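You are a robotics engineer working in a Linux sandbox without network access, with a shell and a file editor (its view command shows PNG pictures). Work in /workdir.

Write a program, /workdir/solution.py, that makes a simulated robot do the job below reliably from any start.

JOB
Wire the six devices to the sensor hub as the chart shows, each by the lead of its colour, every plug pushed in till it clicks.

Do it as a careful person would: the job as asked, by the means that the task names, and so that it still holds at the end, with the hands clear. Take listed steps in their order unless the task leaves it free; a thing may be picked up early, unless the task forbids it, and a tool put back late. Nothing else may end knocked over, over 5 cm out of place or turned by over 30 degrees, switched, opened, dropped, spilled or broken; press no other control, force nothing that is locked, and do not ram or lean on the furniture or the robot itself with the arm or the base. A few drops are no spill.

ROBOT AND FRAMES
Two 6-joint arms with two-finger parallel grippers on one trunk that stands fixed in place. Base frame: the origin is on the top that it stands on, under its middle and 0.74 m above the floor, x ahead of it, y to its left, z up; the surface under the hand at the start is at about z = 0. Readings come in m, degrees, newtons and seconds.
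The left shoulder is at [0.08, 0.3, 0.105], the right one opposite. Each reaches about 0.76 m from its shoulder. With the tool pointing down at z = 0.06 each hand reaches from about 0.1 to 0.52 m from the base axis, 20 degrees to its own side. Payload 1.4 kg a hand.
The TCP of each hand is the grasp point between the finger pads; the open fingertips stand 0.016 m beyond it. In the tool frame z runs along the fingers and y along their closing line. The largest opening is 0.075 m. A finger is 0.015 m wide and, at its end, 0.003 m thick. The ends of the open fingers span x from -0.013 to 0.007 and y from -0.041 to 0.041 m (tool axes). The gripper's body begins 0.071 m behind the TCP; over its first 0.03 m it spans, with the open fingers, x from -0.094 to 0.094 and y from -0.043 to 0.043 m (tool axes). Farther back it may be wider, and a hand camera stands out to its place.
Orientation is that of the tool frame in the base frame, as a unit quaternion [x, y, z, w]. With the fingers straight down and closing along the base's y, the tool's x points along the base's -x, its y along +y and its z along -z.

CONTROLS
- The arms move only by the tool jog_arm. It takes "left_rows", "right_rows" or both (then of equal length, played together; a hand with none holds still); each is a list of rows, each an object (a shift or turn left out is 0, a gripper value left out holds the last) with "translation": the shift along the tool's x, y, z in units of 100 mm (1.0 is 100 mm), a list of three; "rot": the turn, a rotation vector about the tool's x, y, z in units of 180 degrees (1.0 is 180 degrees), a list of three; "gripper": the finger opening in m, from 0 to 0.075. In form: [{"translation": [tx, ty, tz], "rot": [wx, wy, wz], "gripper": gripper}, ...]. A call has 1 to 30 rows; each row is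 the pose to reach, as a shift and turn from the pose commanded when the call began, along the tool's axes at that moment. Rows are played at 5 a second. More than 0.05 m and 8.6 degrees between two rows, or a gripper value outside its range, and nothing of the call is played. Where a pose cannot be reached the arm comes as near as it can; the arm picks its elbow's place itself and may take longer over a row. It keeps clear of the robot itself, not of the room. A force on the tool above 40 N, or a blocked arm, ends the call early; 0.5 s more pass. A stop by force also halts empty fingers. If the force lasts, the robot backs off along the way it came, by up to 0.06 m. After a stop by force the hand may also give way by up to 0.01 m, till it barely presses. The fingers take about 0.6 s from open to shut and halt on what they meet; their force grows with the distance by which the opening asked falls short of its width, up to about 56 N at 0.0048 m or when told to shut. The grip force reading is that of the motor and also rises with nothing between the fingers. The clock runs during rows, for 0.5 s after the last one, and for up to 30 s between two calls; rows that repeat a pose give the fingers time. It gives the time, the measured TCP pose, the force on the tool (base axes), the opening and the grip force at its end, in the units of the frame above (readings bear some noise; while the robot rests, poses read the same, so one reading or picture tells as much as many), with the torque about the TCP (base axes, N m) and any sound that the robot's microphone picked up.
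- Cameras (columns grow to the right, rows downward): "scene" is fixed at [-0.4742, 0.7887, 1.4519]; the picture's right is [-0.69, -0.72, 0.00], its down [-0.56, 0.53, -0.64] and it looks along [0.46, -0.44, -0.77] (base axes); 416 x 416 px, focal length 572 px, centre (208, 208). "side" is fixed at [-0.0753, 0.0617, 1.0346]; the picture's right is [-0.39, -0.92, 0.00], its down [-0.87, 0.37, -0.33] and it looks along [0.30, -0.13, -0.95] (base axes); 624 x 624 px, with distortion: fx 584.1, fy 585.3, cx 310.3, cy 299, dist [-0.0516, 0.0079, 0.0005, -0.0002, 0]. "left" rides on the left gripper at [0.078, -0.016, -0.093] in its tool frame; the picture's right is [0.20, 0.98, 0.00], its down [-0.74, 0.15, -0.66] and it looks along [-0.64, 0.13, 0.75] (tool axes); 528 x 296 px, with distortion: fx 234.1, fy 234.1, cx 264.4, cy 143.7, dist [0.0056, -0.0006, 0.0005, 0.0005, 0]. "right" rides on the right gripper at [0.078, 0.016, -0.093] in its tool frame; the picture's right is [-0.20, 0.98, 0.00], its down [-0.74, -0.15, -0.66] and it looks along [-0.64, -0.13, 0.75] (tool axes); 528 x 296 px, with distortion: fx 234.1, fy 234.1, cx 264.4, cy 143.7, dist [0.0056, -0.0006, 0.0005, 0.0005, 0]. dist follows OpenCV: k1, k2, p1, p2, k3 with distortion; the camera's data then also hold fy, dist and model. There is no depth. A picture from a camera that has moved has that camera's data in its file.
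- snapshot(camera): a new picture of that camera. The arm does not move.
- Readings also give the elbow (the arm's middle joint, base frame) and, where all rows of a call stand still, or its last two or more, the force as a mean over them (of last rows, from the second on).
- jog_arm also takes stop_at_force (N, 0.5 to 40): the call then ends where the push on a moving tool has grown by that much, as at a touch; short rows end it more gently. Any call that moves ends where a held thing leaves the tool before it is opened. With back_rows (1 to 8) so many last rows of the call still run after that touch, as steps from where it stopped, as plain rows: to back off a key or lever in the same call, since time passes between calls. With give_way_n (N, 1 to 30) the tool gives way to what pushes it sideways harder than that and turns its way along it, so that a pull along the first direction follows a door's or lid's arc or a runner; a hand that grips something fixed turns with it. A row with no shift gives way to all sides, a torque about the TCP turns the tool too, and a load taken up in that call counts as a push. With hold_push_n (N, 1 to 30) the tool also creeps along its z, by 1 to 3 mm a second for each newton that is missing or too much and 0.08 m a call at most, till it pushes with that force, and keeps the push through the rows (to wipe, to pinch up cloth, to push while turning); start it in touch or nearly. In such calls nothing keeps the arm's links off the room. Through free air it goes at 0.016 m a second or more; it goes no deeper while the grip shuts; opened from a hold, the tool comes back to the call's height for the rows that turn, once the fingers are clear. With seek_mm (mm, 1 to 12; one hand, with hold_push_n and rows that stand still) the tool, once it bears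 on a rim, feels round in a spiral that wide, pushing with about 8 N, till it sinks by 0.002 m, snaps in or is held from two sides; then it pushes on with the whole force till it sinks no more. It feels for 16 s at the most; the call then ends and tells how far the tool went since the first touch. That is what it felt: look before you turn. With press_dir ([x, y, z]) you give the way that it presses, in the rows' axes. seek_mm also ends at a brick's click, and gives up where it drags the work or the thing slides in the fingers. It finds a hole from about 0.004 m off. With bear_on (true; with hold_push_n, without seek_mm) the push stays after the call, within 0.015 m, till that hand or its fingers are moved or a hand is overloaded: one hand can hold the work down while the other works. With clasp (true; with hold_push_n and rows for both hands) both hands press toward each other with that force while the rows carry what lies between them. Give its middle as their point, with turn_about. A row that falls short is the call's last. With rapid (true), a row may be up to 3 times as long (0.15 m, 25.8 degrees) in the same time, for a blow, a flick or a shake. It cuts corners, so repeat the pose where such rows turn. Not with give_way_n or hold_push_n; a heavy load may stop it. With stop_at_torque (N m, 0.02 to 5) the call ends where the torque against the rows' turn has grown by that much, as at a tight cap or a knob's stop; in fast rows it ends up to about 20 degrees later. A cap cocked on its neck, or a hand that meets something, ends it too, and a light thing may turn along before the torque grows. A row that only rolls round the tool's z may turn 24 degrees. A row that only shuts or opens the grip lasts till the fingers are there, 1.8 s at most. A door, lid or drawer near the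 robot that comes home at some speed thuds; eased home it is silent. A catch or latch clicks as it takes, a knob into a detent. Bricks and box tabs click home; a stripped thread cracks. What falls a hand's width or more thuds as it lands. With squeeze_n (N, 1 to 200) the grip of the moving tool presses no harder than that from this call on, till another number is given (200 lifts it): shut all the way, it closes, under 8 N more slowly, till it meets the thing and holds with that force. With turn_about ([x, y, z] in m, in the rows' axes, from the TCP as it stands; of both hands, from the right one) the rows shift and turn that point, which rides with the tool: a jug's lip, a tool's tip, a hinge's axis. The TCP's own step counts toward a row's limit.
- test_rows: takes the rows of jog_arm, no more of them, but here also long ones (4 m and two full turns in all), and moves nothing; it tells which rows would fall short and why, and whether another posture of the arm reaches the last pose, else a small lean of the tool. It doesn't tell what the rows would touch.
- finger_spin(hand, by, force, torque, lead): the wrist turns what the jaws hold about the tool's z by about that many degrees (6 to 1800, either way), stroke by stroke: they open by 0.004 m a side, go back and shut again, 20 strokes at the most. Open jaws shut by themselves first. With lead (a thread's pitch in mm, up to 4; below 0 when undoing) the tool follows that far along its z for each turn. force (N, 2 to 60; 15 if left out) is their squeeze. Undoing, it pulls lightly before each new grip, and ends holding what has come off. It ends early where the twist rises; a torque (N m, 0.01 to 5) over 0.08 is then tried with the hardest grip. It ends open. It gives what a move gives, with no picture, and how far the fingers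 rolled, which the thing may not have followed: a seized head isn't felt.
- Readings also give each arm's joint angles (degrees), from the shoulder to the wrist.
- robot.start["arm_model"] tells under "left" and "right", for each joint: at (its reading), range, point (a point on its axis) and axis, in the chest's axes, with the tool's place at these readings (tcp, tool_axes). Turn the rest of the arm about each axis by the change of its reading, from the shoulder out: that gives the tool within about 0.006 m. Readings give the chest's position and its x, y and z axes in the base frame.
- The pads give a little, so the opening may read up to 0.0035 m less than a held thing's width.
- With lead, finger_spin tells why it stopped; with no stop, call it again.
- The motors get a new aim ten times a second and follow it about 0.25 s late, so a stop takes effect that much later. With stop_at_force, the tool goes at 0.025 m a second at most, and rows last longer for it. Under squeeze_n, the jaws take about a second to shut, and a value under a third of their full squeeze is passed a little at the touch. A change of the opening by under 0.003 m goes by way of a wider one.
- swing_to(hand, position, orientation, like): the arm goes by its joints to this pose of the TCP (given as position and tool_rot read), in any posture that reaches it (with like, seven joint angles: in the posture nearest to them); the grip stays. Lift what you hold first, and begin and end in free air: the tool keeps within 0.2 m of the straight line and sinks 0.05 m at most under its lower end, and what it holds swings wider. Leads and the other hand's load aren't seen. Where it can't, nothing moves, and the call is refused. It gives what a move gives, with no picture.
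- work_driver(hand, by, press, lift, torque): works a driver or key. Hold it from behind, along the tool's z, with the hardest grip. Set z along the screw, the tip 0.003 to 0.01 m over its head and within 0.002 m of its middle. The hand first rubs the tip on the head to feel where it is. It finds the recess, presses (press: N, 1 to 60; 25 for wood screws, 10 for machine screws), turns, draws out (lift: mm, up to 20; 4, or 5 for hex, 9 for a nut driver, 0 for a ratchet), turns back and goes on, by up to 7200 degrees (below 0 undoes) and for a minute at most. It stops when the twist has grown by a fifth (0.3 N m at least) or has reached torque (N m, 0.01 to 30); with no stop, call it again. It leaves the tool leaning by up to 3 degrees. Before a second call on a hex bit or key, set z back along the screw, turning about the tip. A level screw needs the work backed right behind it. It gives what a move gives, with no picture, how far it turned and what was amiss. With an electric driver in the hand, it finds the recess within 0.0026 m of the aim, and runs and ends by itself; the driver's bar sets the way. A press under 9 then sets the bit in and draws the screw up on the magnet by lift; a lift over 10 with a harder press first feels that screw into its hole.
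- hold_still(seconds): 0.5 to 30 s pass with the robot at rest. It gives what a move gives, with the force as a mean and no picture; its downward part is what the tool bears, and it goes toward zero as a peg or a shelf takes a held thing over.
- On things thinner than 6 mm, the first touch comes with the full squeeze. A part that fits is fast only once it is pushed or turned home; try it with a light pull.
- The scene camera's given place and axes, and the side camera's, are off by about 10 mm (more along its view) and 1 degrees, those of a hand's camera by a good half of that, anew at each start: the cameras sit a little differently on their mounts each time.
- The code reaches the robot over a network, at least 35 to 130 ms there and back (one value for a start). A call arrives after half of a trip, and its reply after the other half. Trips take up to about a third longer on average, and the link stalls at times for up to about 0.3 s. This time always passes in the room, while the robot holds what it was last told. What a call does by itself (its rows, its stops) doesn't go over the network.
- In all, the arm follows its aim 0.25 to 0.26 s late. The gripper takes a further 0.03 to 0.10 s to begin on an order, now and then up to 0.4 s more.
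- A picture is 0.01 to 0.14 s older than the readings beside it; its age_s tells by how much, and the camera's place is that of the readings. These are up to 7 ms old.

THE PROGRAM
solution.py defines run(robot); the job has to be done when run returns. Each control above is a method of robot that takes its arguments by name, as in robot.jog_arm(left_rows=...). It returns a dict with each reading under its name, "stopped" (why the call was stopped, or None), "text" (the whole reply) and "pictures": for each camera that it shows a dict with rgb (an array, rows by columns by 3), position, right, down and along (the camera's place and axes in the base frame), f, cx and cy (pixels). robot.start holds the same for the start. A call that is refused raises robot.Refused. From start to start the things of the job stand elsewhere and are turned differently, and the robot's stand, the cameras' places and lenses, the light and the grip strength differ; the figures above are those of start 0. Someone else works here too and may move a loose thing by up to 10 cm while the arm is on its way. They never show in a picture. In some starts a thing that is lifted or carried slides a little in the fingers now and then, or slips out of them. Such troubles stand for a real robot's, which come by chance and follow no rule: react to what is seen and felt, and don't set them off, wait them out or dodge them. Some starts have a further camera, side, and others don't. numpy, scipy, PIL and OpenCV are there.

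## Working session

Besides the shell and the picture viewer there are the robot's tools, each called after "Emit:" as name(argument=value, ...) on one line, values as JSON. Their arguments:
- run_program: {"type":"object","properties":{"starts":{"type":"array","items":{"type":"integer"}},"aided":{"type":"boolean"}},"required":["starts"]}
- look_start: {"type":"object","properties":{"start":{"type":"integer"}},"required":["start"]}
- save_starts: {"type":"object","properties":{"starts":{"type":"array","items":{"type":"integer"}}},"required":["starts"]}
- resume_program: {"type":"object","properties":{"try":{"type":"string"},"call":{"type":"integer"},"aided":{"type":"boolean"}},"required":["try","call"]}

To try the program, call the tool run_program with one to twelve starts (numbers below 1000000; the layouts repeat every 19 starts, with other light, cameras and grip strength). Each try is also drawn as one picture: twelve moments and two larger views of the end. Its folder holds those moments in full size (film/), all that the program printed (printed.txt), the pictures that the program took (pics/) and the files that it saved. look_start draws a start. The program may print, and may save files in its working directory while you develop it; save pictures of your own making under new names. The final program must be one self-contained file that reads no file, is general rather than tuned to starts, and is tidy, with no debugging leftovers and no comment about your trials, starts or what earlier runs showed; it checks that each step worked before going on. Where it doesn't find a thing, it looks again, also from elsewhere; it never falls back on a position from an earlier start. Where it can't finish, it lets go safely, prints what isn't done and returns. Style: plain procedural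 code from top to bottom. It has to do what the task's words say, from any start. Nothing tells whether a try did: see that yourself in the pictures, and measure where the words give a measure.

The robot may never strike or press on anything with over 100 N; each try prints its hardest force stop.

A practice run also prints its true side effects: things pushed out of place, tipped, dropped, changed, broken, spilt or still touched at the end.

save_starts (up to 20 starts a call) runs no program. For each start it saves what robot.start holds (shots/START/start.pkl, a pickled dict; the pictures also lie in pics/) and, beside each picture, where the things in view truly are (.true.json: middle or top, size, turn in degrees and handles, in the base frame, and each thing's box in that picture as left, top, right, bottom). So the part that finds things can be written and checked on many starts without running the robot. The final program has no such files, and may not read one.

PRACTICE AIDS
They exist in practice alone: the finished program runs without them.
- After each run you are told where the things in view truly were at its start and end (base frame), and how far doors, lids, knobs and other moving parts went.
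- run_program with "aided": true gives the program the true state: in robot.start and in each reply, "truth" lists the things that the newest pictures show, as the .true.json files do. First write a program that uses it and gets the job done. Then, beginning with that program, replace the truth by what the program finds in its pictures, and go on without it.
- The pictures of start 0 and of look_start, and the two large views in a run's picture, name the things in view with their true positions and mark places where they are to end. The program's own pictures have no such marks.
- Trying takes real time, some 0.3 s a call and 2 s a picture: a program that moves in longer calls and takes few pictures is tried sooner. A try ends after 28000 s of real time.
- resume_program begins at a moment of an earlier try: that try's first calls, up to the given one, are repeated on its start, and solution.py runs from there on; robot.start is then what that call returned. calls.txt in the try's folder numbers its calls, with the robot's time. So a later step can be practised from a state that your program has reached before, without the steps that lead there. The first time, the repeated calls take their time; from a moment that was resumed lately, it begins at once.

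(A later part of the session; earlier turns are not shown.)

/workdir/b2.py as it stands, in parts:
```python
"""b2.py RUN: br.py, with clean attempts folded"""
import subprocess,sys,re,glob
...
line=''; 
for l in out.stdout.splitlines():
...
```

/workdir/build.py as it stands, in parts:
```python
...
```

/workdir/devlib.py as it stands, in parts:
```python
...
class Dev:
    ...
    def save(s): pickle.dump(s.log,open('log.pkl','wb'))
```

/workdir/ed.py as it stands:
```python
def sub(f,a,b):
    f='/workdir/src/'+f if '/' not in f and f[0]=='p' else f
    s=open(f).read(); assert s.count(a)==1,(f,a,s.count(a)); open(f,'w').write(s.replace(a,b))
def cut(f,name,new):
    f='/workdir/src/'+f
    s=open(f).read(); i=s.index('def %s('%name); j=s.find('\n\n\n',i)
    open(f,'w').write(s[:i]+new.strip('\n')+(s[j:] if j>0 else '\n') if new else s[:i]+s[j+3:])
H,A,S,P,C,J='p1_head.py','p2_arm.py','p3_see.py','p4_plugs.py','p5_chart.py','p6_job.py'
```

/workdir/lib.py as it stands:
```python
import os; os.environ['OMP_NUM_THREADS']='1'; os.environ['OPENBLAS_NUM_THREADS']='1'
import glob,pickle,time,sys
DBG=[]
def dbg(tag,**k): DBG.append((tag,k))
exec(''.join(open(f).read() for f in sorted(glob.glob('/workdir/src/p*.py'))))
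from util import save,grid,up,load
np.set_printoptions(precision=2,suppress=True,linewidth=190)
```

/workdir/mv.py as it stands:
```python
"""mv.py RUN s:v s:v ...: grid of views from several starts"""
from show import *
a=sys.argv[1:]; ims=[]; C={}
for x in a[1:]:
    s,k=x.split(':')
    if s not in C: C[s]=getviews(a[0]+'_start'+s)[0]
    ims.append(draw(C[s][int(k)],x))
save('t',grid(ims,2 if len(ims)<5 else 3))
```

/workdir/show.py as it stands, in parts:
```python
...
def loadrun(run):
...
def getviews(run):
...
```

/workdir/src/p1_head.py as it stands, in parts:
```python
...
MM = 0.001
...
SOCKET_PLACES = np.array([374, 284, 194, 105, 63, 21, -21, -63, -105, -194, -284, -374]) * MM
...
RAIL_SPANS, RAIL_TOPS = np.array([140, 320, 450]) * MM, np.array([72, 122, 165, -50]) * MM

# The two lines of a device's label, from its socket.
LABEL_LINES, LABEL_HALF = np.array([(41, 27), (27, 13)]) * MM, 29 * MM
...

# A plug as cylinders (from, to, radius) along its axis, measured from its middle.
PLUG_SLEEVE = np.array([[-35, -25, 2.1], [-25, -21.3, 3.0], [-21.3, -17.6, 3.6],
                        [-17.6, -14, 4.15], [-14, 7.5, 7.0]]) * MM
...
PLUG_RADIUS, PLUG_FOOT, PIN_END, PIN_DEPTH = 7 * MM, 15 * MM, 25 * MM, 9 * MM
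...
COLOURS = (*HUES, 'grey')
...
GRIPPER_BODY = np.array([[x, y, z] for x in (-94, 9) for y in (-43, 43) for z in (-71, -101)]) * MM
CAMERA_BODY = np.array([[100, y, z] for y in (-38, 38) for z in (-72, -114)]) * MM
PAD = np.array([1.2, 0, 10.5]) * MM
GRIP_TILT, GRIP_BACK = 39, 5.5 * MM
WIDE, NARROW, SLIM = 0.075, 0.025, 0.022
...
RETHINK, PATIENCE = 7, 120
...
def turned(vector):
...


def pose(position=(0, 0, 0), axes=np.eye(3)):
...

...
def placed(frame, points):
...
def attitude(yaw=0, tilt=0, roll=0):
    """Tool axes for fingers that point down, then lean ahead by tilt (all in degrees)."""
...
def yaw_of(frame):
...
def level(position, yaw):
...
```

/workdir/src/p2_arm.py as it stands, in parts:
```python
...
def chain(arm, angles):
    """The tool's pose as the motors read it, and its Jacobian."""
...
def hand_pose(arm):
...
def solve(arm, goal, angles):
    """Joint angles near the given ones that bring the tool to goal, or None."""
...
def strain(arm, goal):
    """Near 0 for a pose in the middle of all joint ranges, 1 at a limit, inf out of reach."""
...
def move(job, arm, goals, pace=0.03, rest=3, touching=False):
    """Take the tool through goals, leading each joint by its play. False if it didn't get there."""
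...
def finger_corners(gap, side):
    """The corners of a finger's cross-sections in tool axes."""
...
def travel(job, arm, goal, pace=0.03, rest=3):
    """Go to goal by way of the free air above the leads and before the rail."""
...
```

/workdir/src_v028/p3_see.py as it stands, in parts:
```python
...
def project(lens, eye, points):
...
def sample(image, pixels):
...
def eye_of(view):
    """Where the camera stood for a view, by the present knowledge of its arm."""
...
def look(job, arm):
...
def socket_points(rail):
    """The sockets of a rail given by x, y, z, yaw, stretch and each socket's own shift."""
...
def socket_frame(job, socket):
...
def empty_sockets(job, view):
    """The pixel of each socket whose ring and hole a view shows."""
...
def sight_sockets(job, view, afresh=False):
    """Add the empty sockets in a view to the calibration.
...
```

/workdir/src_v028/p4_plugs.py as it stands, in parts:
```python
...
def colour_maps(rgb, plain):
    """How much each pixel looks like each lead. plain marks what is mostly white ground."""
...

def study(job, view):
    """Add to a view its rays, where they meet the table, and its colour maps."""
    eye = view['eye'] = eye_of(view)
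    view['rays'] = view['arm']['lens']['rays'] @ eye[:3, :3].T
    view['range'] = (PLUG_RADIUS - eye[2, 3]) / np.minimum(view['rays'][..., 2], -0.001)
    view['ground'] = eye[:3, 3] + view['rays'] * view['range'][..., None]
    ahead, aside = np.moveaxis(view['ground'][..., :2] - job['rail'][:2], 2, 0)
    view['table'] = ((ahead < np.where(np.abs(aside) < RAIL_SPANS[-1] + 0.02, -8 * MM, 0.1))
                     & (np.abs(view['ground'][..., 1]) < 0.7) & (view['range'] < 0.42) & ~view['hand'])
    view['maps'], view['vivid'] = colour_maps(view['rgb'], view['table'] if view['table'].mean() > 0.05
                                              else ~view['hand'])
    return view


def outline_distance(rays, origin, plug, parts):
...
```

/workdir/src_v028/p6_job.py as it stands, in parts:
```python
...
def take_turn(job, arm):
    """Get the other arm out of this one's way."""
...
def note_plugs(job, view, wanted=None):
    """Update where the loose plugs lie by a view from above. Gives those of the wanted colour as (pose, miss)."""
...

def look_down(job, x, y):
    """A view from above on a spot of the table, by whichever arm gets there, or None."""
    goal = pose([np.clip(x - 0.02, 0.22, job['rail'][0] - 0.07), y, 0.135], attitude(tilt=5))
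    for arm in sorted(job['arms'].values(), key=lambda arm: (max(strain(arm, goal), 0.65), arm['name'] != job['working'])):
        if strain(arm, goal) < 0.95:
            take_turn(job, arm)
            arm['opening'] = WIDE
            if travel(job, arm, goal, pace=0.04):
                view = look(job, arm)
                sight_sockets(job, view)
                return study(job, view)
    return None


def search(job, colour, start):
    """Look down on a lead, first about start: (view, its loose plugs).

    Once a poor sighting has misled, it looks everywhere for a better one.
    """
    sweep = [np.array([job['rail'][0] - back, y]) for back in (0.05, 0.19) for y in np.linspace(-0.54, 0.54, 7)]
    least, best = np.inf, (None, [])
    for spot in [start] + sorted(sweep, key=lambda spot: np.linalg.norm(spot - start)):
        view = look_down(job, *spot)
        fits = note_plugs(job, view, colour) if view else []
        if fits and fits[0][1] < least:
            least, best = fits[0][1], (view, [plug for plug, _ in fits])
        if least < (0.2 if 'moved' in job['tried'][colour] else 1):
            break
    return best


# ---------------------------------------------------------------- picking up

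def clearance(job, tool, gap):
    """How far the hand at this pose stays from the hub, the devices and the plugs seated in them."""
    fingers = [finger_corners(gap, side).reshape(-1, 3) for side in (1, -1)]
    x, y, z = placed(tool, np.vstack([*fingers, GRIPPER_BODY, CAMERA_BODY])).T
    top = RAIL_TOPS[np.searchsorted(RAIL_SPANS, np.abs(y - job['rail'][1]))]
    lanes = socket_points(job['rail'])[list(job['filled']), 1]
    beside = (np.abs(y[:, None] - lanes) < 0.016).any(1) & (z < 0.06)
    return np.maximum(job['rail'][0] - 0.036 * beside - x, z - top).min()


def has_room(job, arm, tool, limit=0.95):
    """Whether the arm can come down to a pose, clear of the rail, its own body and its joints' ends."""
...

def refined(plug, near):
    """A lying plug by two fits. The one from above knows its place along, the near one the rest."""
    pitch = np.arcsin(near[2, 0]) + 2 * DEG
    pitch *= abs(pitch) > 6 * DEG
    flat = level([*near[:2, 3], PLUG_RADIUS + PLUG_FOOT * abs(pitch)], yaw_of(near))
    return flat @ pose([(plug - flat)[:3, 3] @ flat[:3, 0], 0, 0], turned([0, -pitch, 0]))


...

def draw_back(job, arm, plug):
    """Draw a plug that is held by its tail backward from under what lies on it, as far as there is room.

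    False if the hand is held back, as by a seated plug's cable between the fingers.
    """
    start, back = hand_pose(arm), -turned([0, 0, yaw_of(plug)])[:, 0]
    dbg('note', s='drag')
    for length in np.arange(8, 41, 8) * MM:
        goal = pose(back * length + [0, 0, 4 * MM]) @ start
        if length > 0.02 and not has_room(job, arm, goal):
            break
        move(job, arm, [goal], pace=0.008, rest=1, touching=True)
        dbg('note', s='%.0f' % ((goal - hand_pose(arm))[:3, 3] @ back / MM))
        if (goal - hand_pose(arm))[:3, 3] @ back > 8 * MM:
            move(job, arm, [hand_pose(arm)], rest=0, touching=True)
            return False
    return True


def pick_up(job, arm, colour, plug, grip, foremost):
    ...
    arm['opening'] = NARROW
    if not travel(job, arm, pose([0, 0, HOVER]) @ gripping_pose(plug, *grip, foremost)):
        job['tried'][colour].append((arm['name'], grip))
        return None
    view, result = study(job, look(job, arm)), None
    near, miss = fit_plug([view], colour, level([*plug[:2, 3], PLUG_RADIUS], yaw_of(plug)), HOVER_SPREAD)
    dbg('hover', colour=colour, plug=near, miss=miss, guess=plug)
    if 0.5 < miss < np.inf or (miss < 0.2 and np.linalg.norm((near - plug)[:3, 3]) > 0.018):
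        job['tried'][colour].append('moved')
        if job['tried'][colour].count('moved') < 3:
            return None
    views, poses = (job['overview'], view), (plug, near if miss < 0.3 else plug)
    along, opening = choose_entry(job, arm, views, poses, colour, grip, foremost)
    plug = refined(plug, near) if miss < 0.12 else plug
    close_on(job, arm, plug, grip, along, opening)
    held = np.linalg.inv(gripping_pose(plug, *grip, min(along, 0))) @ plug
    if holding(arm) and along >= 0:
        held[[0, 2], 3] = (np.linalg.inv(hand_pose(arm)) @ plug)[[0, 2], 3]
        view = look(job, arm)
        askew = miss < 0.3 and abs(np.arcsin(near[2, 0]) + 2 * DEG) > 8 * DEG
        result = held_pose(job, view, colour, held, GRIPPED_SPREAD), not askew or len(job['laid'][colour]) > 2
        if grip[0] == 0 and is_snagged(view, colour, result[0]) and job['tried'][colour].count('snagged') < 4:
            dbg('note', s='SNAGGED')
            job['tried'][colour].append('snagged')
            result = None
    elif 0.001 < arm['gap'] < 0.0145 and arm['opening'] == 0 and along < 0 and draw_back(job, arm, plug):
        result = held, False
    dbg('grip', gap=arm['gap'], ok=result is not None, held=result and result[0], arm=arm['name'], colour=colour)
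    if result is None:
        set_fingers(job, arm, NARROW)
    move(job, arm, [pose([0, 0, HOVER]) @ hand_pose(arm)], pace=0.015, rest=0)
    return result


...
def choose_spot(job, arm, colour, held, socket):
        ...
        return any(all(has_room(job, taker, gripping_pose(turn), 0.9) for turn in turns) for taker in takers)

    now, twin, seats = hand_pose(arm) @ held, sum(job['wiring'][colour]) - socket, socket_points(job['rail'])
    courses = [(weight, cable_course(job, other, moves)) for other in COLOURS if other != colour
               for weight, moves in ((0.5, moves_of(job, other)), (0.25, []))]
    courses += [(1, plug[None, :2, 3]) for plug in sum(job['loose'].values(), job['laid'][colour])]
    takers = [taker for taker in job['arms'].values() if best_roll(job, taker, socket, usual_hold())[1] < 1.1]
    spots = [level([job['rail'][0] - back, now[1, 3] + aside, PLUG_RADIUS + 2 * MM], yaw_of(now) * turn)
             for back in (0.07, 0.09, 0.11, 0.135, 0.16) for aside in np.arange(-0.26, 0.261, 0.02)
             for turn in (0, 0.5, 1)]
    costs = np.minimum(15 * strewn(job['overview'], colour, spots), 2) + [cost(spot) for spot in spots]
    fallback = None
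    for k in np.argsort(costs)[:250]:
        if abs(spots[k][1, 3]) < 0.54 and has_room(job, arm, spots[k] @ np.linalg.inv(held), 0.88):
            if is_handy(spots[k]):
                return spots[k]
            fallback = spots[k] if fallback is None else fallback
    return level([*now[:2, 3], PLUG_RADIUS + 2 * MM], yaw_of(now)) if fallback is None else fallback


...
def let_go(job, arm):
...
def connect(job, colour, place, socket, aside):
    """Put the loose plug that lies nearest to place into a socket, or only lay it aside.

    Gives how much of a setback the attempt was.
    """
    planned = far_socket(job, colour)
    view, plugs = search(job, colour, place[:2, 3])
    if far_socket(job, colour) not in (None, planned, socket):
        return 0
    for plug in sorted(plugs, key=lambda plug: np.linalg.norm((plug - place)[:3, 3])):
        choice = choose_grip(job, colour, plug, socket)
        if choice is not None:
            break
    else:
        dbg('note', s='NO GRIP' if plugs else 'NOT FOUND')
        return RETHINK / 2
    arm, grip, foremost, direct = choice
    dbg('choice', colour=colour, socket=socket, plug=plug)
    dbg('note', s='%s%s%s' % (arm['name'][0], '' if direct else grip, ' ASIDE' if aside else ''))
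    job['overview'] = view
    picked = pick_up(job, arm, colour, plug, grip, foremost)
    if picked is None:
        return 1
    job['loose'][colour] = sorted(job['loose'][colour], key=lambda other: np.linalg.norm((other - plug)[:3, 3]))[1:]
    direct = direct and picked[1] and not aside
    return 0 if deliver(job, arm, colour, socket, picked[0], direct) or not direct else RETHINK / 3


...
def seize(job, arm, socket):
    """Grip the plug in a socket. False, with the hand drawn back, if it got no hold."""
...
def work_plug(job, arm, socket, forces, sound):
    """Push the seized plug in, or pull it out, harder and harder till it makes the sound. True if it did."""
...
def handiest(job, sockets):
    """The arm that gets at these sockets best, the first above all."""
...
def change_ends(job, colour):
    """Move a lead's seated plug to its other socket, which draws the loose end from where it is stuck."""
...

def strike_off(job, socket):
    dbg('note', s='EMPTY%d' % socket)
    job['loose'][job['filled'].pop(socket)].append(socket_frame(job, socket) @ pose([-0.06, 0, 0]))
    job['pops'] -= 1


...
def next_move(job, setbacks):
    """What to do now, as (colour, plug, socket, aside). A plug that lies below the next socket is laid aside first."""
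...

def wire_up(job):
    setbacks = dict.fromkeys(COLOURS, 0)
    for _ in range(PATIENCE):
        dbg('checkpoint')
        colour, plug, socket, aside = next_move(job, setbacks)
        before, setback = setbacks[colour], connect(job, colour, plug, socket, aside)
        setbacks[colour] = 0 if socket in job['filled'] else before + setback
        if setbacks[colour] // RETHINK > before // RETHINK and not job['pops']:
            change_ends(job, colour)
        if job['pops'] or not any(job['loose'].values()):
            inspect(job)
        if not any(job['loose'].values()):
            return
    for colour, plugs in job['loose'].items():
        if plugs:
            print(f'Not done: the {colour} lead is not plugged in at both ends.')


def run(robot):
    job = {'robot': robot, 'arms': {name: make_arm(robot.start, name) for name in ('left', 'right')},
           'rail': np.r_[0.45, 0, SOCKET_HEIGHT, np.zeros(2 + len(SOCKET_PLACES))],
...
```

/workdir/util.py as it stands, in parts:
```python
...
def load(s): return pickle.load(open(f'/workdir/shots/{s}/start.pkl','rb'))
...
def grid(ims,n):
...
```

View /workdir/v/t.png

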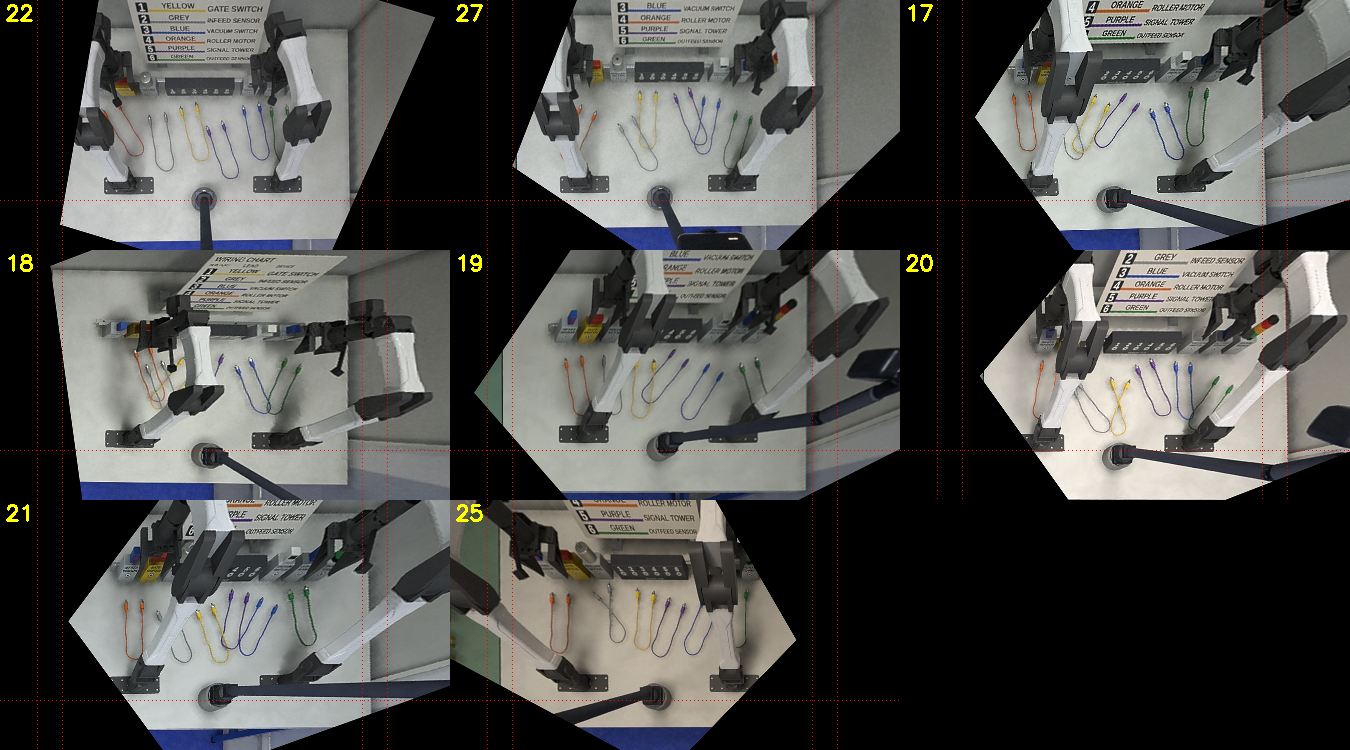

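```bash
cd /workdir; cat > r3.py <<'E'
from lib import *
def pts(arm,angles):
    frame=np.eye(4); out=[]
    for i,a in enumerate(angles-arm['zero']):
        axis,point=arm['axes'][i],arm['points'][i]
        out.append(placed(frame,point)); t=turned(axis*a); frame=frame@pose(point-t@point,t)
    return np.array(out)
log,start,job=pickle.load(open('runs/028_start22/log.pkl','rb'))
arm=job['arms']['right']; print(job['rail'][:4], chain(arm,arm['zero'])[0][:3,3], arm['axes'].round(1).tolist())
for x in (0.22,0.347):
    g=pose([x,-0.54,0.135],attitude(tilt=5)); p=pts(arm,solve(arm,g,arm['zero']))
    print(x,(p[2:]-[0,job['rail'][1],0]).round(3).tolist())
# nearest approach in all runs
import glob
for d in sorted(glob.glob('runs/02[68]_start*')):
    log,start,job=pickle.load(open(d+'/log.pkl','rb')); arm=job['arms']['right']; best=(0,)
    for l in log:
        if l[0]=='move' and l[3]['arm']=='right' and l[3]['goal'][1,3]<-0.36:
            a=solve(arm,l[3]['goal'],arm['zero'])
            if a is not None:
                y=pts(arm,a)[2:,1]-job['rail'][1]
                if y[1]<best[0]: best=(round(y[1],3),y.round(3).tolist(),round(l[1]),l[3]['goal'][:3,3].round(2).tolist())
    print(d[5:],job['rail'][1].round(3),best[1:])
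E
python3 r3.py
```

```text
[ 0.42  0.02  0.04 -0.  ] [ 0.39 -0.22  0.13] [[0.0, 0.0, 1.0], [-0.2, 1.0, 0.0], [-0.2, 1.0, 0.0], [-0.2, 1.0, 0.0], [-1.0, -0.2, -0.0], [0.0, 0.0, -1.0]]
0.22 [[0.079, -0.343, 0.369], [0.228, -0.547, 0.379], [0.258, -0.588, 0.312], [0.239, -0.561, 0.271]]
0.347 [[0.156, -0.393, 0.348], [0.352, -0.548, 0.38], [0.393, -0.58, 0.314], [0.368, -0.559, 0.273]]
026_start10 -0.035 ([-0.341, -0.465, -0.489, -0.471], 292, [0.4, -0.5, 0.14])
026_start11 0.065 ([-0.343, -0.437, -0.462, -0.449], 777, [0.27, -0.38, 0.2])
026_start12 -0.037 ([-0.285, -0.46, -0.496, -0.471], 168, [0.26, -0.5, 0.14])
026_start14 0.063 ([-0.35, -0.442, -0.464, -0.449], 34, [0.27, -0.38, 0.2])
026_start15 -0.043 ([-0.279, -0.449, -0.482, -0.457], 582, [0.26, -0.5, 0.14])
026_start16 0.012 ([-0.31, -0.397, -0.426, -0.415], 692, [0.39, -0.4, 0.07])
026_start2 -0.039 ([-0.282, -0.412, -0.455, -0.456], 406, [0.37, -0.54, 0.07])
026_start3 0.017 ([-0.296, -0.39, -0.414, -0.402], 34, [0.27, -0.38, 0.2])
026_start4 -0.038 ([-0.208, -0.365, -0.41, -0.413], 488, [0.21, -0.5, 0.07])
026_start5 -0.042 ([-0.267, -0.404, -0.446, -0.446], 418, [0.32, -0.54, 0.07])
026_start7 0.011 ([-0.299, -0.387, -0.409, -0.393], 581, [0.27, -0.38, 0.2])
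026_start9 -0.093 ([-0.214, -0.348, -0.382, -0.351], 21, [0.35, -0.43, 0.08])
028_start17 -0.04 ([-0.277, -0.419, -0.464, -0.463], 501, [0.34, -0.55, 0.07])
028_start18 0.01 ([-0.323, -0.391, -0.404, -0.395], 704, [0.34, -0.39, 0.14])
028_start19 0.008 ([-0.328, -0.402, -0.414, -0.402], 442, [0.33, -0.4, 0.14])
028_start20 -0.083 ([-0.211, -0.371, -0.405, -0.384], 343, [0.25, -0.46, 0.14])
028_start21 -0.039 ([-0.283, -0.418, -0.462, -0.463], 410, [0.37, -0.54, 0.07])
028_start22 0.016 ([-0.393, -0.548, -0.58, -0.559], 386, [0.35, -0.54, 0.14])
028_start25 0.014 ([-0.301, -0.415, -0.452, -0.456], 553, [0.34, -0.47, 0.07])
028_start27 -0.036 ([-0.361, -0.498, -0.527, -0.506], 1502, [0.4, -0.54, 0.14])
028_start29 -0.036 ([-0.288, -0.397, -0.419, -0.402], 644, [0.33, -0.43, 0.14])
028_start31 -0.037 ([-0.264, -0.393, -0.435, -0.421], 210, [0.39, -0.45, 0.07])
028_start32 -0.083 ([-0.244, -0.416, -0.472, -0.471], 555, [0.3, -0.6, 0.07])
028_start35 0.011 ([-0.296, -0.381, -0.402, -0.389], 1224, [0.27, -0.38, 0.2])
```

```bash
cd /workdir
cat > e2.py <<'E'
from ed import *
sub(H,'''# The two lines of a device's label''','''# From the rail's middle, how far ahead the chart stands and how far to the right the partition.
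ROOM_AHEAD, ROOM_RIGHT = 0.085, 0.575

# The two lines of a device's label''')
sub(H,'''PAD = np''','''WRIST = np.array([[x, y, -240] for x in (-50, 50) for y in (-50, 50)]) * MM
PAD = np''')
cut(J,'clearance','''
def clearance(job, tool, gap):
    """How far the hand at this pose stays from the hub, the devices, seated plugs, the chart and the partition."""
    fingers = [finger_corners(gap, side).reshape(-1, 3) for side in (1, -1)]
    points = placed(tool, np.vstack([*fingers, GRIPPER_BODY, CAMERA_BODY, WRIST]))
    ahead, aside, z = (points - [*job['rail'][:2], 0]).T
    top = RAIL_TOPS[np.searchsorted(RAIL_SPANS, np.abs(aside))]
    beside = (np.abs(aside[:, None] - SOCKET_PLACES[list(job['filled'])]) < 0.016).any(1) & (z < 0.06)
    return np.min([np.maximum(-ahead - 0.036 * beside, z - top), ROOM_AHEAD - ahead, ROOM_RIGHT + aside])
''')
cut(J,'look_down','''
def look_down(job, x, y, yaw=0):
    """A view from above on a spot of the table, by whichever arm gets there, or None."""
    def cost(arm):
        return max(strain(arm, goal), 0.65), arm['name'] != job['working']

    place = [np.clip(x - 0.02, 0.22, job['rail'][0] - 0.07), max(y, job['rail'][1] + 0.1 - ROOM_RIGHT), 0.135]
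    goal = pose(place, attitude(yaw, 5))
    for arm in sorted(job['arms'].values(), key=cost):
        if strain(arm, goal) < 0.95:
            take_turn(job, arm)
            arm['opening'] = WIDE
            if travel(job, arm, goal, pace=0.04):
                view = look(job, arm)
                sight_sockets(job, view)
                return study(job, view)
    return None
''')
cut(J,'search','''
def search(job, colour, start):
    """Look down on a lead, first about start: (view, its loose plugs).

    Once a poor sighting has misled, it looks everywhere for a better one.
    """
    x, y = job['rail'][:2]
    sweep = [(x - back, y + aside, 0) for back in (0.05, 0.19) for aside in np.linspace(-0.47, 0.55, 7)]
    sweep += [(0.26, side * aside, side * yaw) for side in (1, -1) for aside, yaw in REAR_VIEWS]
    least, best = np.inf, (None, [])
    for spot in [start] + sorted(sweep, key=lambda spot: np.linalg.norm(spot[:2] - start)):
        view = look_down(job, *spot)
        fits = note_plugs(job, view, colour) if view else []
        if fits and fits[0][1] < least:
            least, best = fits[0][1], (view, [plug for plug, _ in fits])
        if least < (0.2 if 'misled' in job['tried'][colour] else 1):
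            break
    return best
''')
sub(H,'''
# A plug as cylinders''','''# Views across the table, as (out from the middle, yaw), that show what lies back near the arms.
REAR_VIEWS = [(0.4, 90), (0.24, 90), (0.3, -90), (0.1, -90)]

# A plug as cylinders''')
sub(J,'''        job['tried'][colour].append('moved')
        if job['tried'][colour].count('moved') < 3:''','''        job['tried'][colour].append('misled')
        if job['tried'][colour].count('misled') < 3:''')
sub(J,'''        dbg('note', s='NO GRIP' if plugs else 'NOT FOUND')
''','''        dbg('note', s='NO GRIP' if plugs else 'NOT FOUND')
        job['tried'][colour].append('misled')
''')
cut(P,'study','''
def study(job, view):
    """Add to a view its rays, where they meet the table, and its colour maps."""
    eye = view['eye'] = eye_of(view)
    view['rays'] = view['arm']['lens']['rays'] @ eye[:3, :3].T
    view['range'] = (PLUG_RADIUS - eye[2, 3]) / np.minimum(view['rays'][..., 2], -0.001)
    view['ground'] = eye[:3, 3] + view['rays'] * view['range'][..., None]
    ahead, aside = np.moveaxis(view['ground'][..., :2] - job['rail'][:2], 2, 0)
    view['table'] = ((ahead < np.where(np.abs(aside) < RAIL_SPANS[-1] + 0.02, -8 * MM, 0.04))
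                     & (-ROOM_RIGHT < aside) & (aside < 0.7) & (view['range'] < 0.42) & ~view['hand'])
    view['maps'], view['vivid'] = colour_maps(view['rgb'], view['table'] if view['table'].mean() > 0.05
                                              else ~view['hand'])
    return view
''')
cut(J,'draw_back','''
def slide(job, arm, way):
    """Slide what is held along the table, as far as there is room, to get it from under what lies on it.

    False if the hand is held back, as by a seated plug's cable between the fingers.
    """
    start = hand_pose(arm)
    dbg('note', s='drag')
    for length in np.arange(8, 41, 8) * MM:
        goal = pose(way * length + [0, 0, 4 * MM]) @ start
        if length > 0.02 and not has_room(job, arm, goal):
            break
        move(job, arm, [goal], pace=0.008, rest=1, touching=True)
        dbg('note', s='%.0f' % ((goal - hand_pose(arm))[:3, 3] @ way / MM))
        if (goal - hand_pose(arm))[:3, 3] @ way > 8 * MM:
            move(job, arm, [hand_pose(arm)], rest=0, touching=True)
            return False
    return True
''')
sub(J,'''    elif 0.001 < arm['gap'] < 0.0145 and arm['opening'] == 0 and along < 0 and draw_back(job, arm, plug):
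        result = held, False
    dbg('grip', gap=arm['gap'], ok=result is not None, held=result and result[0], arm=arm['name'], colour=colour)
    if result is None:
''','''    elif pinching(arm) and along < 0 and slide(job, arm, -level([0, 0, 0], yaw_of(plug))[:3, 0]):
        result = held, False
    dbg('grip', gap=arm['gap'], ok=result is not None, held=result and result[0], arm=arm['name'], colour=colour)
    if result is None:
        if pinching(arm):
            home = socket_points(job['rail'])[list(job['wiring'][colour]), 1].mean()
            slide(job, arm, np.array([0.2, np.sign(home - plug[1, 3]), 0]))
''')
sub(J,'''def refined(''','''def pinching(arm):
    return arm['opening'] == 0 and 0.001 < arm['gap'] < 0.0145


def refined(''')
sub(J,'''for back in (0.07, 0.09, 0.11, 0.135, 0.16) for''','''for back in (0.07, 0.09, 0.11, 0.135, 0.16, 0.2) for''')
sub(J,'''        if abs(spots[k][1, 3]) < 0.54 and has_room''','''        if abs(spots[k][1, 3] - job['rail'][1]) < 0.5 and has_room''')
cut(J,'strike_off','')
cut(J,'inspect','''
def strike_off(job, view):
    """Take the sockets that a view shows empty off the list of filled ones. Gives how many those were."""
    emptied = set(empty_sockets(job, view)) & set(job['filled'])
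    for socket in emptied:
        dbg('note', s='EMPTY%d' % socket)
        job['loose'][job['filled'].pop(socket)].append(socket_frame(job, socket) @ pose([-0.06, 0, 0]))
    return len(emptied)


def inspect(job):
    """Look along the rail for sockets that are empty again. If that doesn't explain each pop heard, try the plugs."""
    unexplained, job['pops'] = job['pops'], 0
    for arm in job['arms'].values():
        take_turn(job, arm)
        arm['opening'] = WIDE
        for aside in (0.06, 0.2, 0.33):
            place = [job['rail'][0] - 0.11, job['rail'][1] + arm['side'] * aside, 0.11]
            if travel(job, arm, pose(place, attitude(tilt=25)), pace=0.04):
                unexplained -= strike_off(job, look(job, arm))
    for socket in sorted(job['filled']):
        if unexplained > 0 and socket in job['filled']:
            arm = handiest(job, [socket])
            if seize(job, arm, socket):
                unexplained -= work_plug(job, arm, socket, (16, 19), 'snap')
                let_go(job, arm)
            else:
                unexplained -= strike_off(job, look(job, arm))
''')
cut(J,'wire_up','''
def wire_up(job):
    """Plug in lead after lead till a last look along the rail finds nothing amiss."""
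    setbacks = dict.fromkeys(COLOURS, 0)
    for _ in range(PATIENCE):
        dbg('checkpoint')
        if job['pops'] or not any(job['loose'].values()):
            inspect(job)
            if not job['pops'] and not any(job['loose'].values()):
                return
            continue
        colour, plug, socket, aside = next_move(job, setbacks)
        before, setback = setbacks[colour], connect(job, colour, plug, socket, aside)
        setbacks[colour] = 0 if socket in job['filled'] else before + setback
        if setbacks[colour] // RETHINK > before // RETHINK and not job['pops']:
            change_ends(job, colour)
    for colour, plugs in job['loose'].items():
        if plugs:
            print(f'Not done: the {colour} lead is not plugged in at both ends.')
''')
E
python3 e2.py; python3 lint.py | grep -v shadows
cat > x4.py <<'E'


def experiment(job, data):
    job.update(views=[], overview=None)
    wire_up(job)
E
python3 build.py 760 028_start27 514 checkpoint x4.py
cat > r4.py <<'E'
from lib import *
for run in ('028_start27','026_start11','026_start9'):
    log,start,job=pickle.load(open('runs/%s/log.pkl'%run,'rb'))
    x,y=job['rail'][:2]; out=[]
    sweep = [(x - back, y + aside, 0) for back in (0.05, 0.19) for aside in np.linspace(-0.47, 0.55, 7)]
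    sweep += [(0.26, side * aside, side * yaw) for side in (1, -1) for aside, yaw in REAR_VIEWS]
    for sx,sy,yaw in sweep:
        g=pose([np.clip(sx - 0.02, 0.22, x - 0.07), max(sy, y + 0.1 - ROOM_RIGHT), 0.135],attitude(yaw,5))
        out.append('%.2f/%.0f'%(min(strain(a,g) for a in job['arms'].values()),clearance(job,g,WIDE)/MM))
    print(run,round(y,3),*out)
    print(sorted(np.linalg.norm(s[:2]-np.array([.3,.1])) for s in sweep)[:2])
E
python3 r4.py
```

```text
unused top set()
long [742, 1040, 1215, 1488]
resume try 028_start27 call 343 time 509.6
1679 lines
028_start27 -0.036 0.79/26 0.66/26 0.71/52 inf/65 0.76/52 0.72/26 0.88/68 0.64/38 0.64/123 0.63/123 0.73/142 0.67/123 0.68/123 0.69/192 0.72/161 0.83/161 0.81/161 0.67/161 0.69/124 0.82/161 0.78/161 0.63/161
[np.float64(0.03999999999999998), np.float64(0.07721090667286476)]
026_start11 0.065 0.64/26 0.62/26 0.77/52 0.79/65 0.67/52 0.72/26 inf/68 0.60/38 0.61/123 0.62/123 0.65/142 0.65/123 0.64/123 0.76/192 0.69/158 0.81/158 0.78/158 0.64/158 0.65/23 0.79/158 0.75/101 0.59/158
[np.float64(0.025806502482334612), np.float64(0.03999999999999998)]
026_start9 -0.093 inf/26 0.85/26 0.85/52 inf/65 0.76/52 0.68/26 0.76/68 0.82/38 0.75/123 0.74/123 0.81/142 0.64/123 0.65/123 0.64/192 0.68/189 0.81/163 0.79/163 0.64/163 0.81/163 0.91/163 0.87/163 0.76/163
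[np.float64(0.02674815293114507), np.float64(0.03999999999999998)]
```

```bash
cd /workdir; cat > e3.py <<'E'
from ed import *
cut(J,'look_down','''
def look_down(job, x, y, yaw=0):
    """A view from above on a spot of the table, by whichever arm gets there, or None."""
    def cost(option):
        arm, goal = option
        return -goal[0, 3], max(strain(arm, goal), 0.65), arm['name'] != job['working']

    x, y = np.clip(x - 0.02, 0.22, job['rail'][0] - 0.07), max(y, job['rail'][1] + 0.1 - ROOM_RIGHT)
    goals = [pose([x - back, y, 0.135], attitude(yaw, 5)) for back in (0, 0.03)]
    for arm, goal in sorted(itertools.product(job['arms'].values(), goals), key=cost):
        if strain(arm, goal) < 0.95:
            take_turn(job, arm)
            arm['opening'] = WIDE
            if travel(job, arm, goal, pace=0.04):
                view = look(job, arm)
                sight_sockets(job, view)
                return study(job, view)
    return None
''')
E
python3 e3.py; python3 build.py 800 028_start27 514 checkpoint x4.py
```

```text
resume try 028_start27 call 343 time 509.6
1680 lines
```

Emit:
resume_program(try="028_start27", call=343, aided=true)

```text
start 27: the program ran to its end; ended at 802 s after 163 calls; force stops 0; side effects: none; picture: runs/029_start27/film.png
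truly, at the start (base frame, m): grey lead middle [0.19, 0.064, 0.004]; grey plug middle [0.282, 0.151, 0.007], turned -60.0 degrees; grey plug middle [0.313, 0.095, 0.007], turned -63.0 degrees; yellow lead middle [0.29, 0.042, 0.003]; yellow plug middle [0.412, 0.073, 0.007], turned -91.0 degrees; yellow plug middle [0.412, 0.009, 0.007], turned -91.0 degrees; orange lead middle [0.234, 0.338, 0.003]; orange plug middle [0.359, 0.316, 0.007], turned -114.0 degrees; orange plug middle [0.332, 0.258, 0.007], turned -114.0 degrees; blue lead middle [0.265, -0.192, 0.004]; blue plug middle [0.391, -0.184, 0.008], turned -98.0 degrees; blue plug middle [0.379, -0.245, 0.007], turned -101.0 degrees; green lead middle [0.203, -0.311, 0.003]; green plug middle [0.33, -0.313, 0.007], turned -106.0 degrees; green plug middle [0.312, -0.375, 0.007], turned -106.0 degrees; purple lead middle [0.299, -0.145, 0.004]
truly, at the end (base frame, m): grey lead middle [0.416, 0.21, 0.04]; grey plug middle [0.454, 0.338, 0.034], turned -124.0 degrees; grey plug middle [0.453, 0.028, 0.035], turned -98.0 degrees; yellow lead middle [0.371, 0.158, 0.031]; yellow plug middle [0.454, 0.068, 0.035], turned -93.0 degrees; yellow plug middle [0.455, 0.247, 0.035], turned -89.0 degrees; orange lead middle [0.423, 0.082, 0.052]; orange plug middle [0.454, -0.058, 0.035], turned -92.0 degrees; orange plug middle [0.454, 0.157, 0.034], turned -91.0 degrees; blue lead middle [0.365, -0.165, 0.021]; blue plug middle [0.455, -0.018, 0.035], turned -88.0 degrees; blue plug middle [0.455, -0.234, 0.035], turned -87.0 degrees; green lead middle [0.374, -0.254, 0.021]; green plug middle [0.455, -0.323, 0.034], turned -91.0 degrees; green plug middle [0.455, -0.144, 0.035], turned -87.0 degrees; purple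 lead middle [0.391, -0.346, 0.026]
dev limit
filled 11 clock 802.0
```

```bash
cd /workdir; cat > bb.sh <<'E'
#!/bin/bash
python3 b2.py "$@" | sed -E 's/ E[0-9,]+>/ >/; s/ hov([0-9]+) m([0-9.]+|inf) p[-0-9/]+/ h\1/; s/ [AG]-?[0-9.]+ m([0-9.]+|inf)//g; s/drag( -?[0-9]+)* (-?[0-9]+)/drag\2/g; s/( \?){4,}/ ?+/g' | cut -c1-${W:-190}
E
chmod +x bb.sh; ./bb.sh 029_start27
```

```text
== 029_start27  plan g8 p11
513 v0 purp 421,-103 y4 m0.30 >s11 r ASIDE h1 >0 down(356,-108,0)
  ok: ? ? g8
581 v10 purp 388,-103 y25 m0.22 >s11 r h11 >0 <pop> L14:4/7/14 OK EMPTY7
635 v21 purp 445,-386 y36 m0.02 >s7 r h22 >-45 drag12 NOGRIP 2.4 drag5
  ok: ? ? ?
668 v26 purp 410,-388 y-70 m0.23 >s7 r h27
  ok: ? ? ?
687 v31 purp 409,-387 y-72 m0.22
  ok: ? ?
707 v34 purp 404,-370 y-74 m0.23
  ok: ? ?
722 v37 purp 401,-367 y89 m0.23
  ok: ?+
788 v50 purp  >s7 r h51
  ok: ?
```

```bash
cd /workdir; python3 mv.py 029 27:0 27:10 27:13 27:21 27:26 27:50
```

```text
(no output)
```

View /workdir/v/t.png

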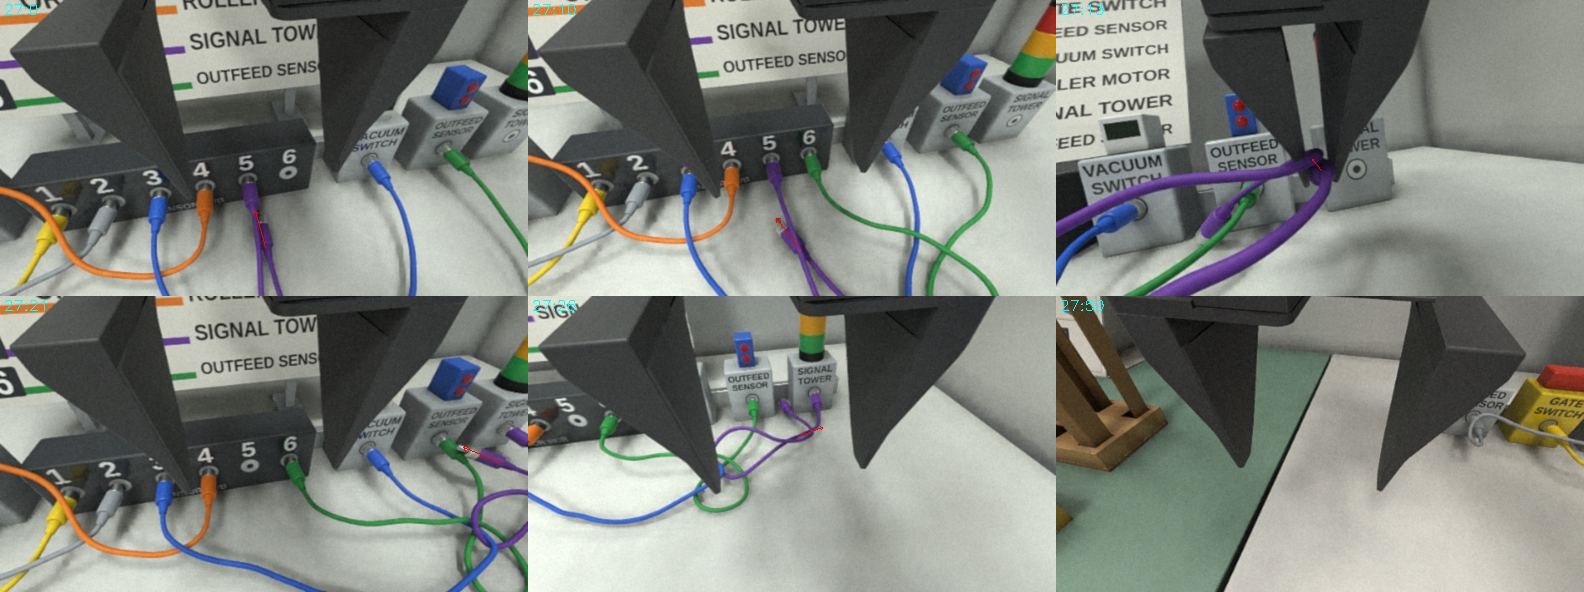

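```bash
cd /workdir; grep -n "def getviews" -A22 show.py; grep -n "def draw" -A14 show.py; grep -n "def loadrun" -A5 show.py
```

```text
36:def getviews(run):
37-    L,st,job=loadrun(run); V=[]
38-    for tag,t,c,d,truth in L:
39-        if tag=='look':
40-            arm=dict(job['arms'][d['arm']],errors=d['errors'],mount=d['mount'])
41-            V.append(dict(arm=arm,rgb=cv2.imdecode(np.frombuffer(d['png'],np.uint8),1),tool=d['tool'],twists=d['twists'],gap=d['gap'],rail=d['rail'],truth=truth,t=t,fits=[],hand=hand_mask(arm,d['gap'])))
42-        elif V and tag in('hover','held'): V[-1]['fits'].append((tag,d))
43-        elif V and tag=='search': V[-1]['fits']+=[(tag,dict(plug=p,miss=m,colour=d['colour'])) for p,m in d['plugs']]
44-    return V,job
45-def draw(v,k='',f=1.0,crop=None):
46-    im=v['rgb'].copy(); im=up(im,f) if f!=1 else im
47-    for tag,d in v['fits']:
48-        e=(project(v['arm']['lens'],eye_of(v),placed(d['plug'],[[-0.014,0,0],[0.025,0,0]]))+0.5)*f-0.5
49-        cv2.arrowedLine(im,tuple(e[0].round().astype(int)),tuple(e[1].round().astype(int)),(255,0,0),1)
50-    if crop: im=im[int(crop[1]*f):int(crop[3]*f),int(crop[0]*f):int(crop[2]*f)]
51-    im=np.ascontiguousarray(im[::-1,::-1]); cv2.putText(im,str(k),(3,14),0,0.5,(0,255,255),1); return im
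52-if __name__=='__main__':
53-    a=sys.argv
54-    if len(a)>2 and a[2]=='v':
55-        V,job=getviews(a[1]); save('t',grid([draw(V[int(k)],k) for k in a[3:]],2 if len(a)<9 else 3))
56-    elif len(a)>4: digest(a[1],float(a[2]),float(a[3]),skip=a[4].split(','))
57-    else: digest(a[1],*map(float,a[2:4]))
45:def draw(v,k='',f=1.0,crop=None):
46-    im=v['rgb'].copy(); im=up(im,f) if f!=1 else im
47-    for tag,d in v['fits']:
48-        e=(project(v['arm']['lens'],eye_of(v),placed(d['plug'],[[-0.014,0,0],[0.025,0,0]]))+0.5)*f-0.5
49-        cv2.arrowedLine(im,tuple(e[0].round().astype(int)),tuple(e[1].round().astype(int)),(255,0,0),1)
50-    if crop: im=im[int(crop[1]*f):int(crop[3]*f),int(crop[0]*f):int(crop[2]*f)]
51-    im=np.ascontiguousarray(im[::-1,::-1]); cv2.putText(im,str(k),(3,14),0,0.5,(0,255,255),1); return im
52-if __name__=='__main__':
53-    a=sys.argv
54-    if len(a)>2 and a[2]=='v':
55-        V,job=getviews(a[1]); save('t',grid([draw(V[int(k)],k) for k in a[3:]],2 if len(a)<9 else 3))
56-    elif len(a)>4: digest(a[1],float(a[2]),float(a[3]),skip=a[4].split(','))
57-    else: digest(a[1],*map(float,a[2:4]))
3:def loadrun(run):
4-    d=(glob.glob(f'/workdir/runs/{run}') or glob.glob(f'/workdir/runs/{run}*'))[0]; return pickle.load(open(d+'/log.pkl','rb'))
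5-def P(T): return '%.0f,%.0f,%.1f y%.0f p%.0f'%(*(T[:3,3]*1e3),yaw_of(T)/DEG,np.arcsin(T[2,0])/DEG)
6-def tr(truth,col,T):
7-    ts=[t for t in truth or [] if t['name']==col+' plug']
8-    if not ts: return ''
```

```bash
cd /workdir; cat > s1.py <<'E'
from show import *
rows=[]
for d in sorted(glob.glob('runs/02[689]_start*')):
    run=d[5:]; V,job=getviews(run)
    L=loadrun(run)[0]; pops=[t for tag,t,c,x,_ in L if tag=='reply' and 'pop' in str(x['extra'].get('heard'))]
    for k,v in enumerate(V):
        for tag,x in v['fits']:
            if tag=='held' and not x['carried'] and x['colour']!='grey':
                study(dict(rail=v['rail']),v)
                held=x['held'] if x['miss']<0.12 else x['guess']
                aside, up_ = np.meshgrid(np.arange(-4.5, 4.6, 0.5) * MM, np.arange(9, 22.1, 0.5) * MM)
                points = placed(held, np.dstack([np.full_like(up_, PLUG_SLEEVE[-1, 0]), aside, up_]))
                px=project(v['arm']['lens'], v['arm']['mount'], points)
                lines = sample((v['maps'][x['colour']]>0.3).astype(np.float32), px) > 0.5
                c=project(v['arm']['lens'], v['arm']['mount'], held[:3,3]).astype(int)
                im=v['rgb'].copy()
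                for p in (px[0,0],px[0,-1],px[-1,0],px[-1,-1]): cv2.circle(im,tuple(p.round().astype(int)),1,(255,0,0),-1)
                rows.append((x['miss'],lines.mean(),run[2:3]+run[9:]+':%d'%k,any(0<t-v['t']<35 for t in pops),im[max(c[1]-75,0):c[1]+55,c[0]-65:c[0]+65]))
print(len(rows))
rows.sort(key=lambda r:-(min(r[0],1)+r[3]))
print([(round(r[0],2),round(r[1],2),r[2],r[3]) for r in rows[:24]])
ims=[]
for r in rows[:24]:
    im=np.ascontiguousarray(up(r[4],1.5)[::-1,::-1]); cv2.putText(im,'%s %.2f %s'%(r[2],r[0],'POP'*r[3]),(3,14),0,0.5,(0,255,255),1); ims.append(im)
save('t',grid(ims,8))
E
python3 s1.py | sed 's/np.float64//g'
```

```text
276
[((0.22), (0.38), '62:117', True), ((0.04), (0.18), '827:141', True), ((0.03), (0.19), '927:12', True), (inf, (0.2), '611:103', False), (inf, (0.16), '616:99', False), (inf, (0.18), '62:95', False), (inf, (0.12), '63:94', False), (inf, (0.14), '818:66', False), (inf, (0.12), '821:49', False), (inf, (0.24), '832:95', False), (inf, (0.2), '835:164', False), (inf, (0.03), '835:169', False), ((0.44), (0.06), '829:109', False), ((0.31), (0.0), '611:108', False), ((0.3), (0.21), '821:38', False), ((0.27), (0.21), '822:108', False), ((0.22), (0.05), '65:77', False), ((0.2), (0.02), '611:96', False), ((0.2), (0.46), '827:78', False), ((0.19), (0.41), '927:2', False), ((0.18), (0.03), '69:71', False), ((0.17), (0.21), '63:99', False), ((0.16), (0.0), '821:82', False), ((0.16), (0.09), '64:79', False)]
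```

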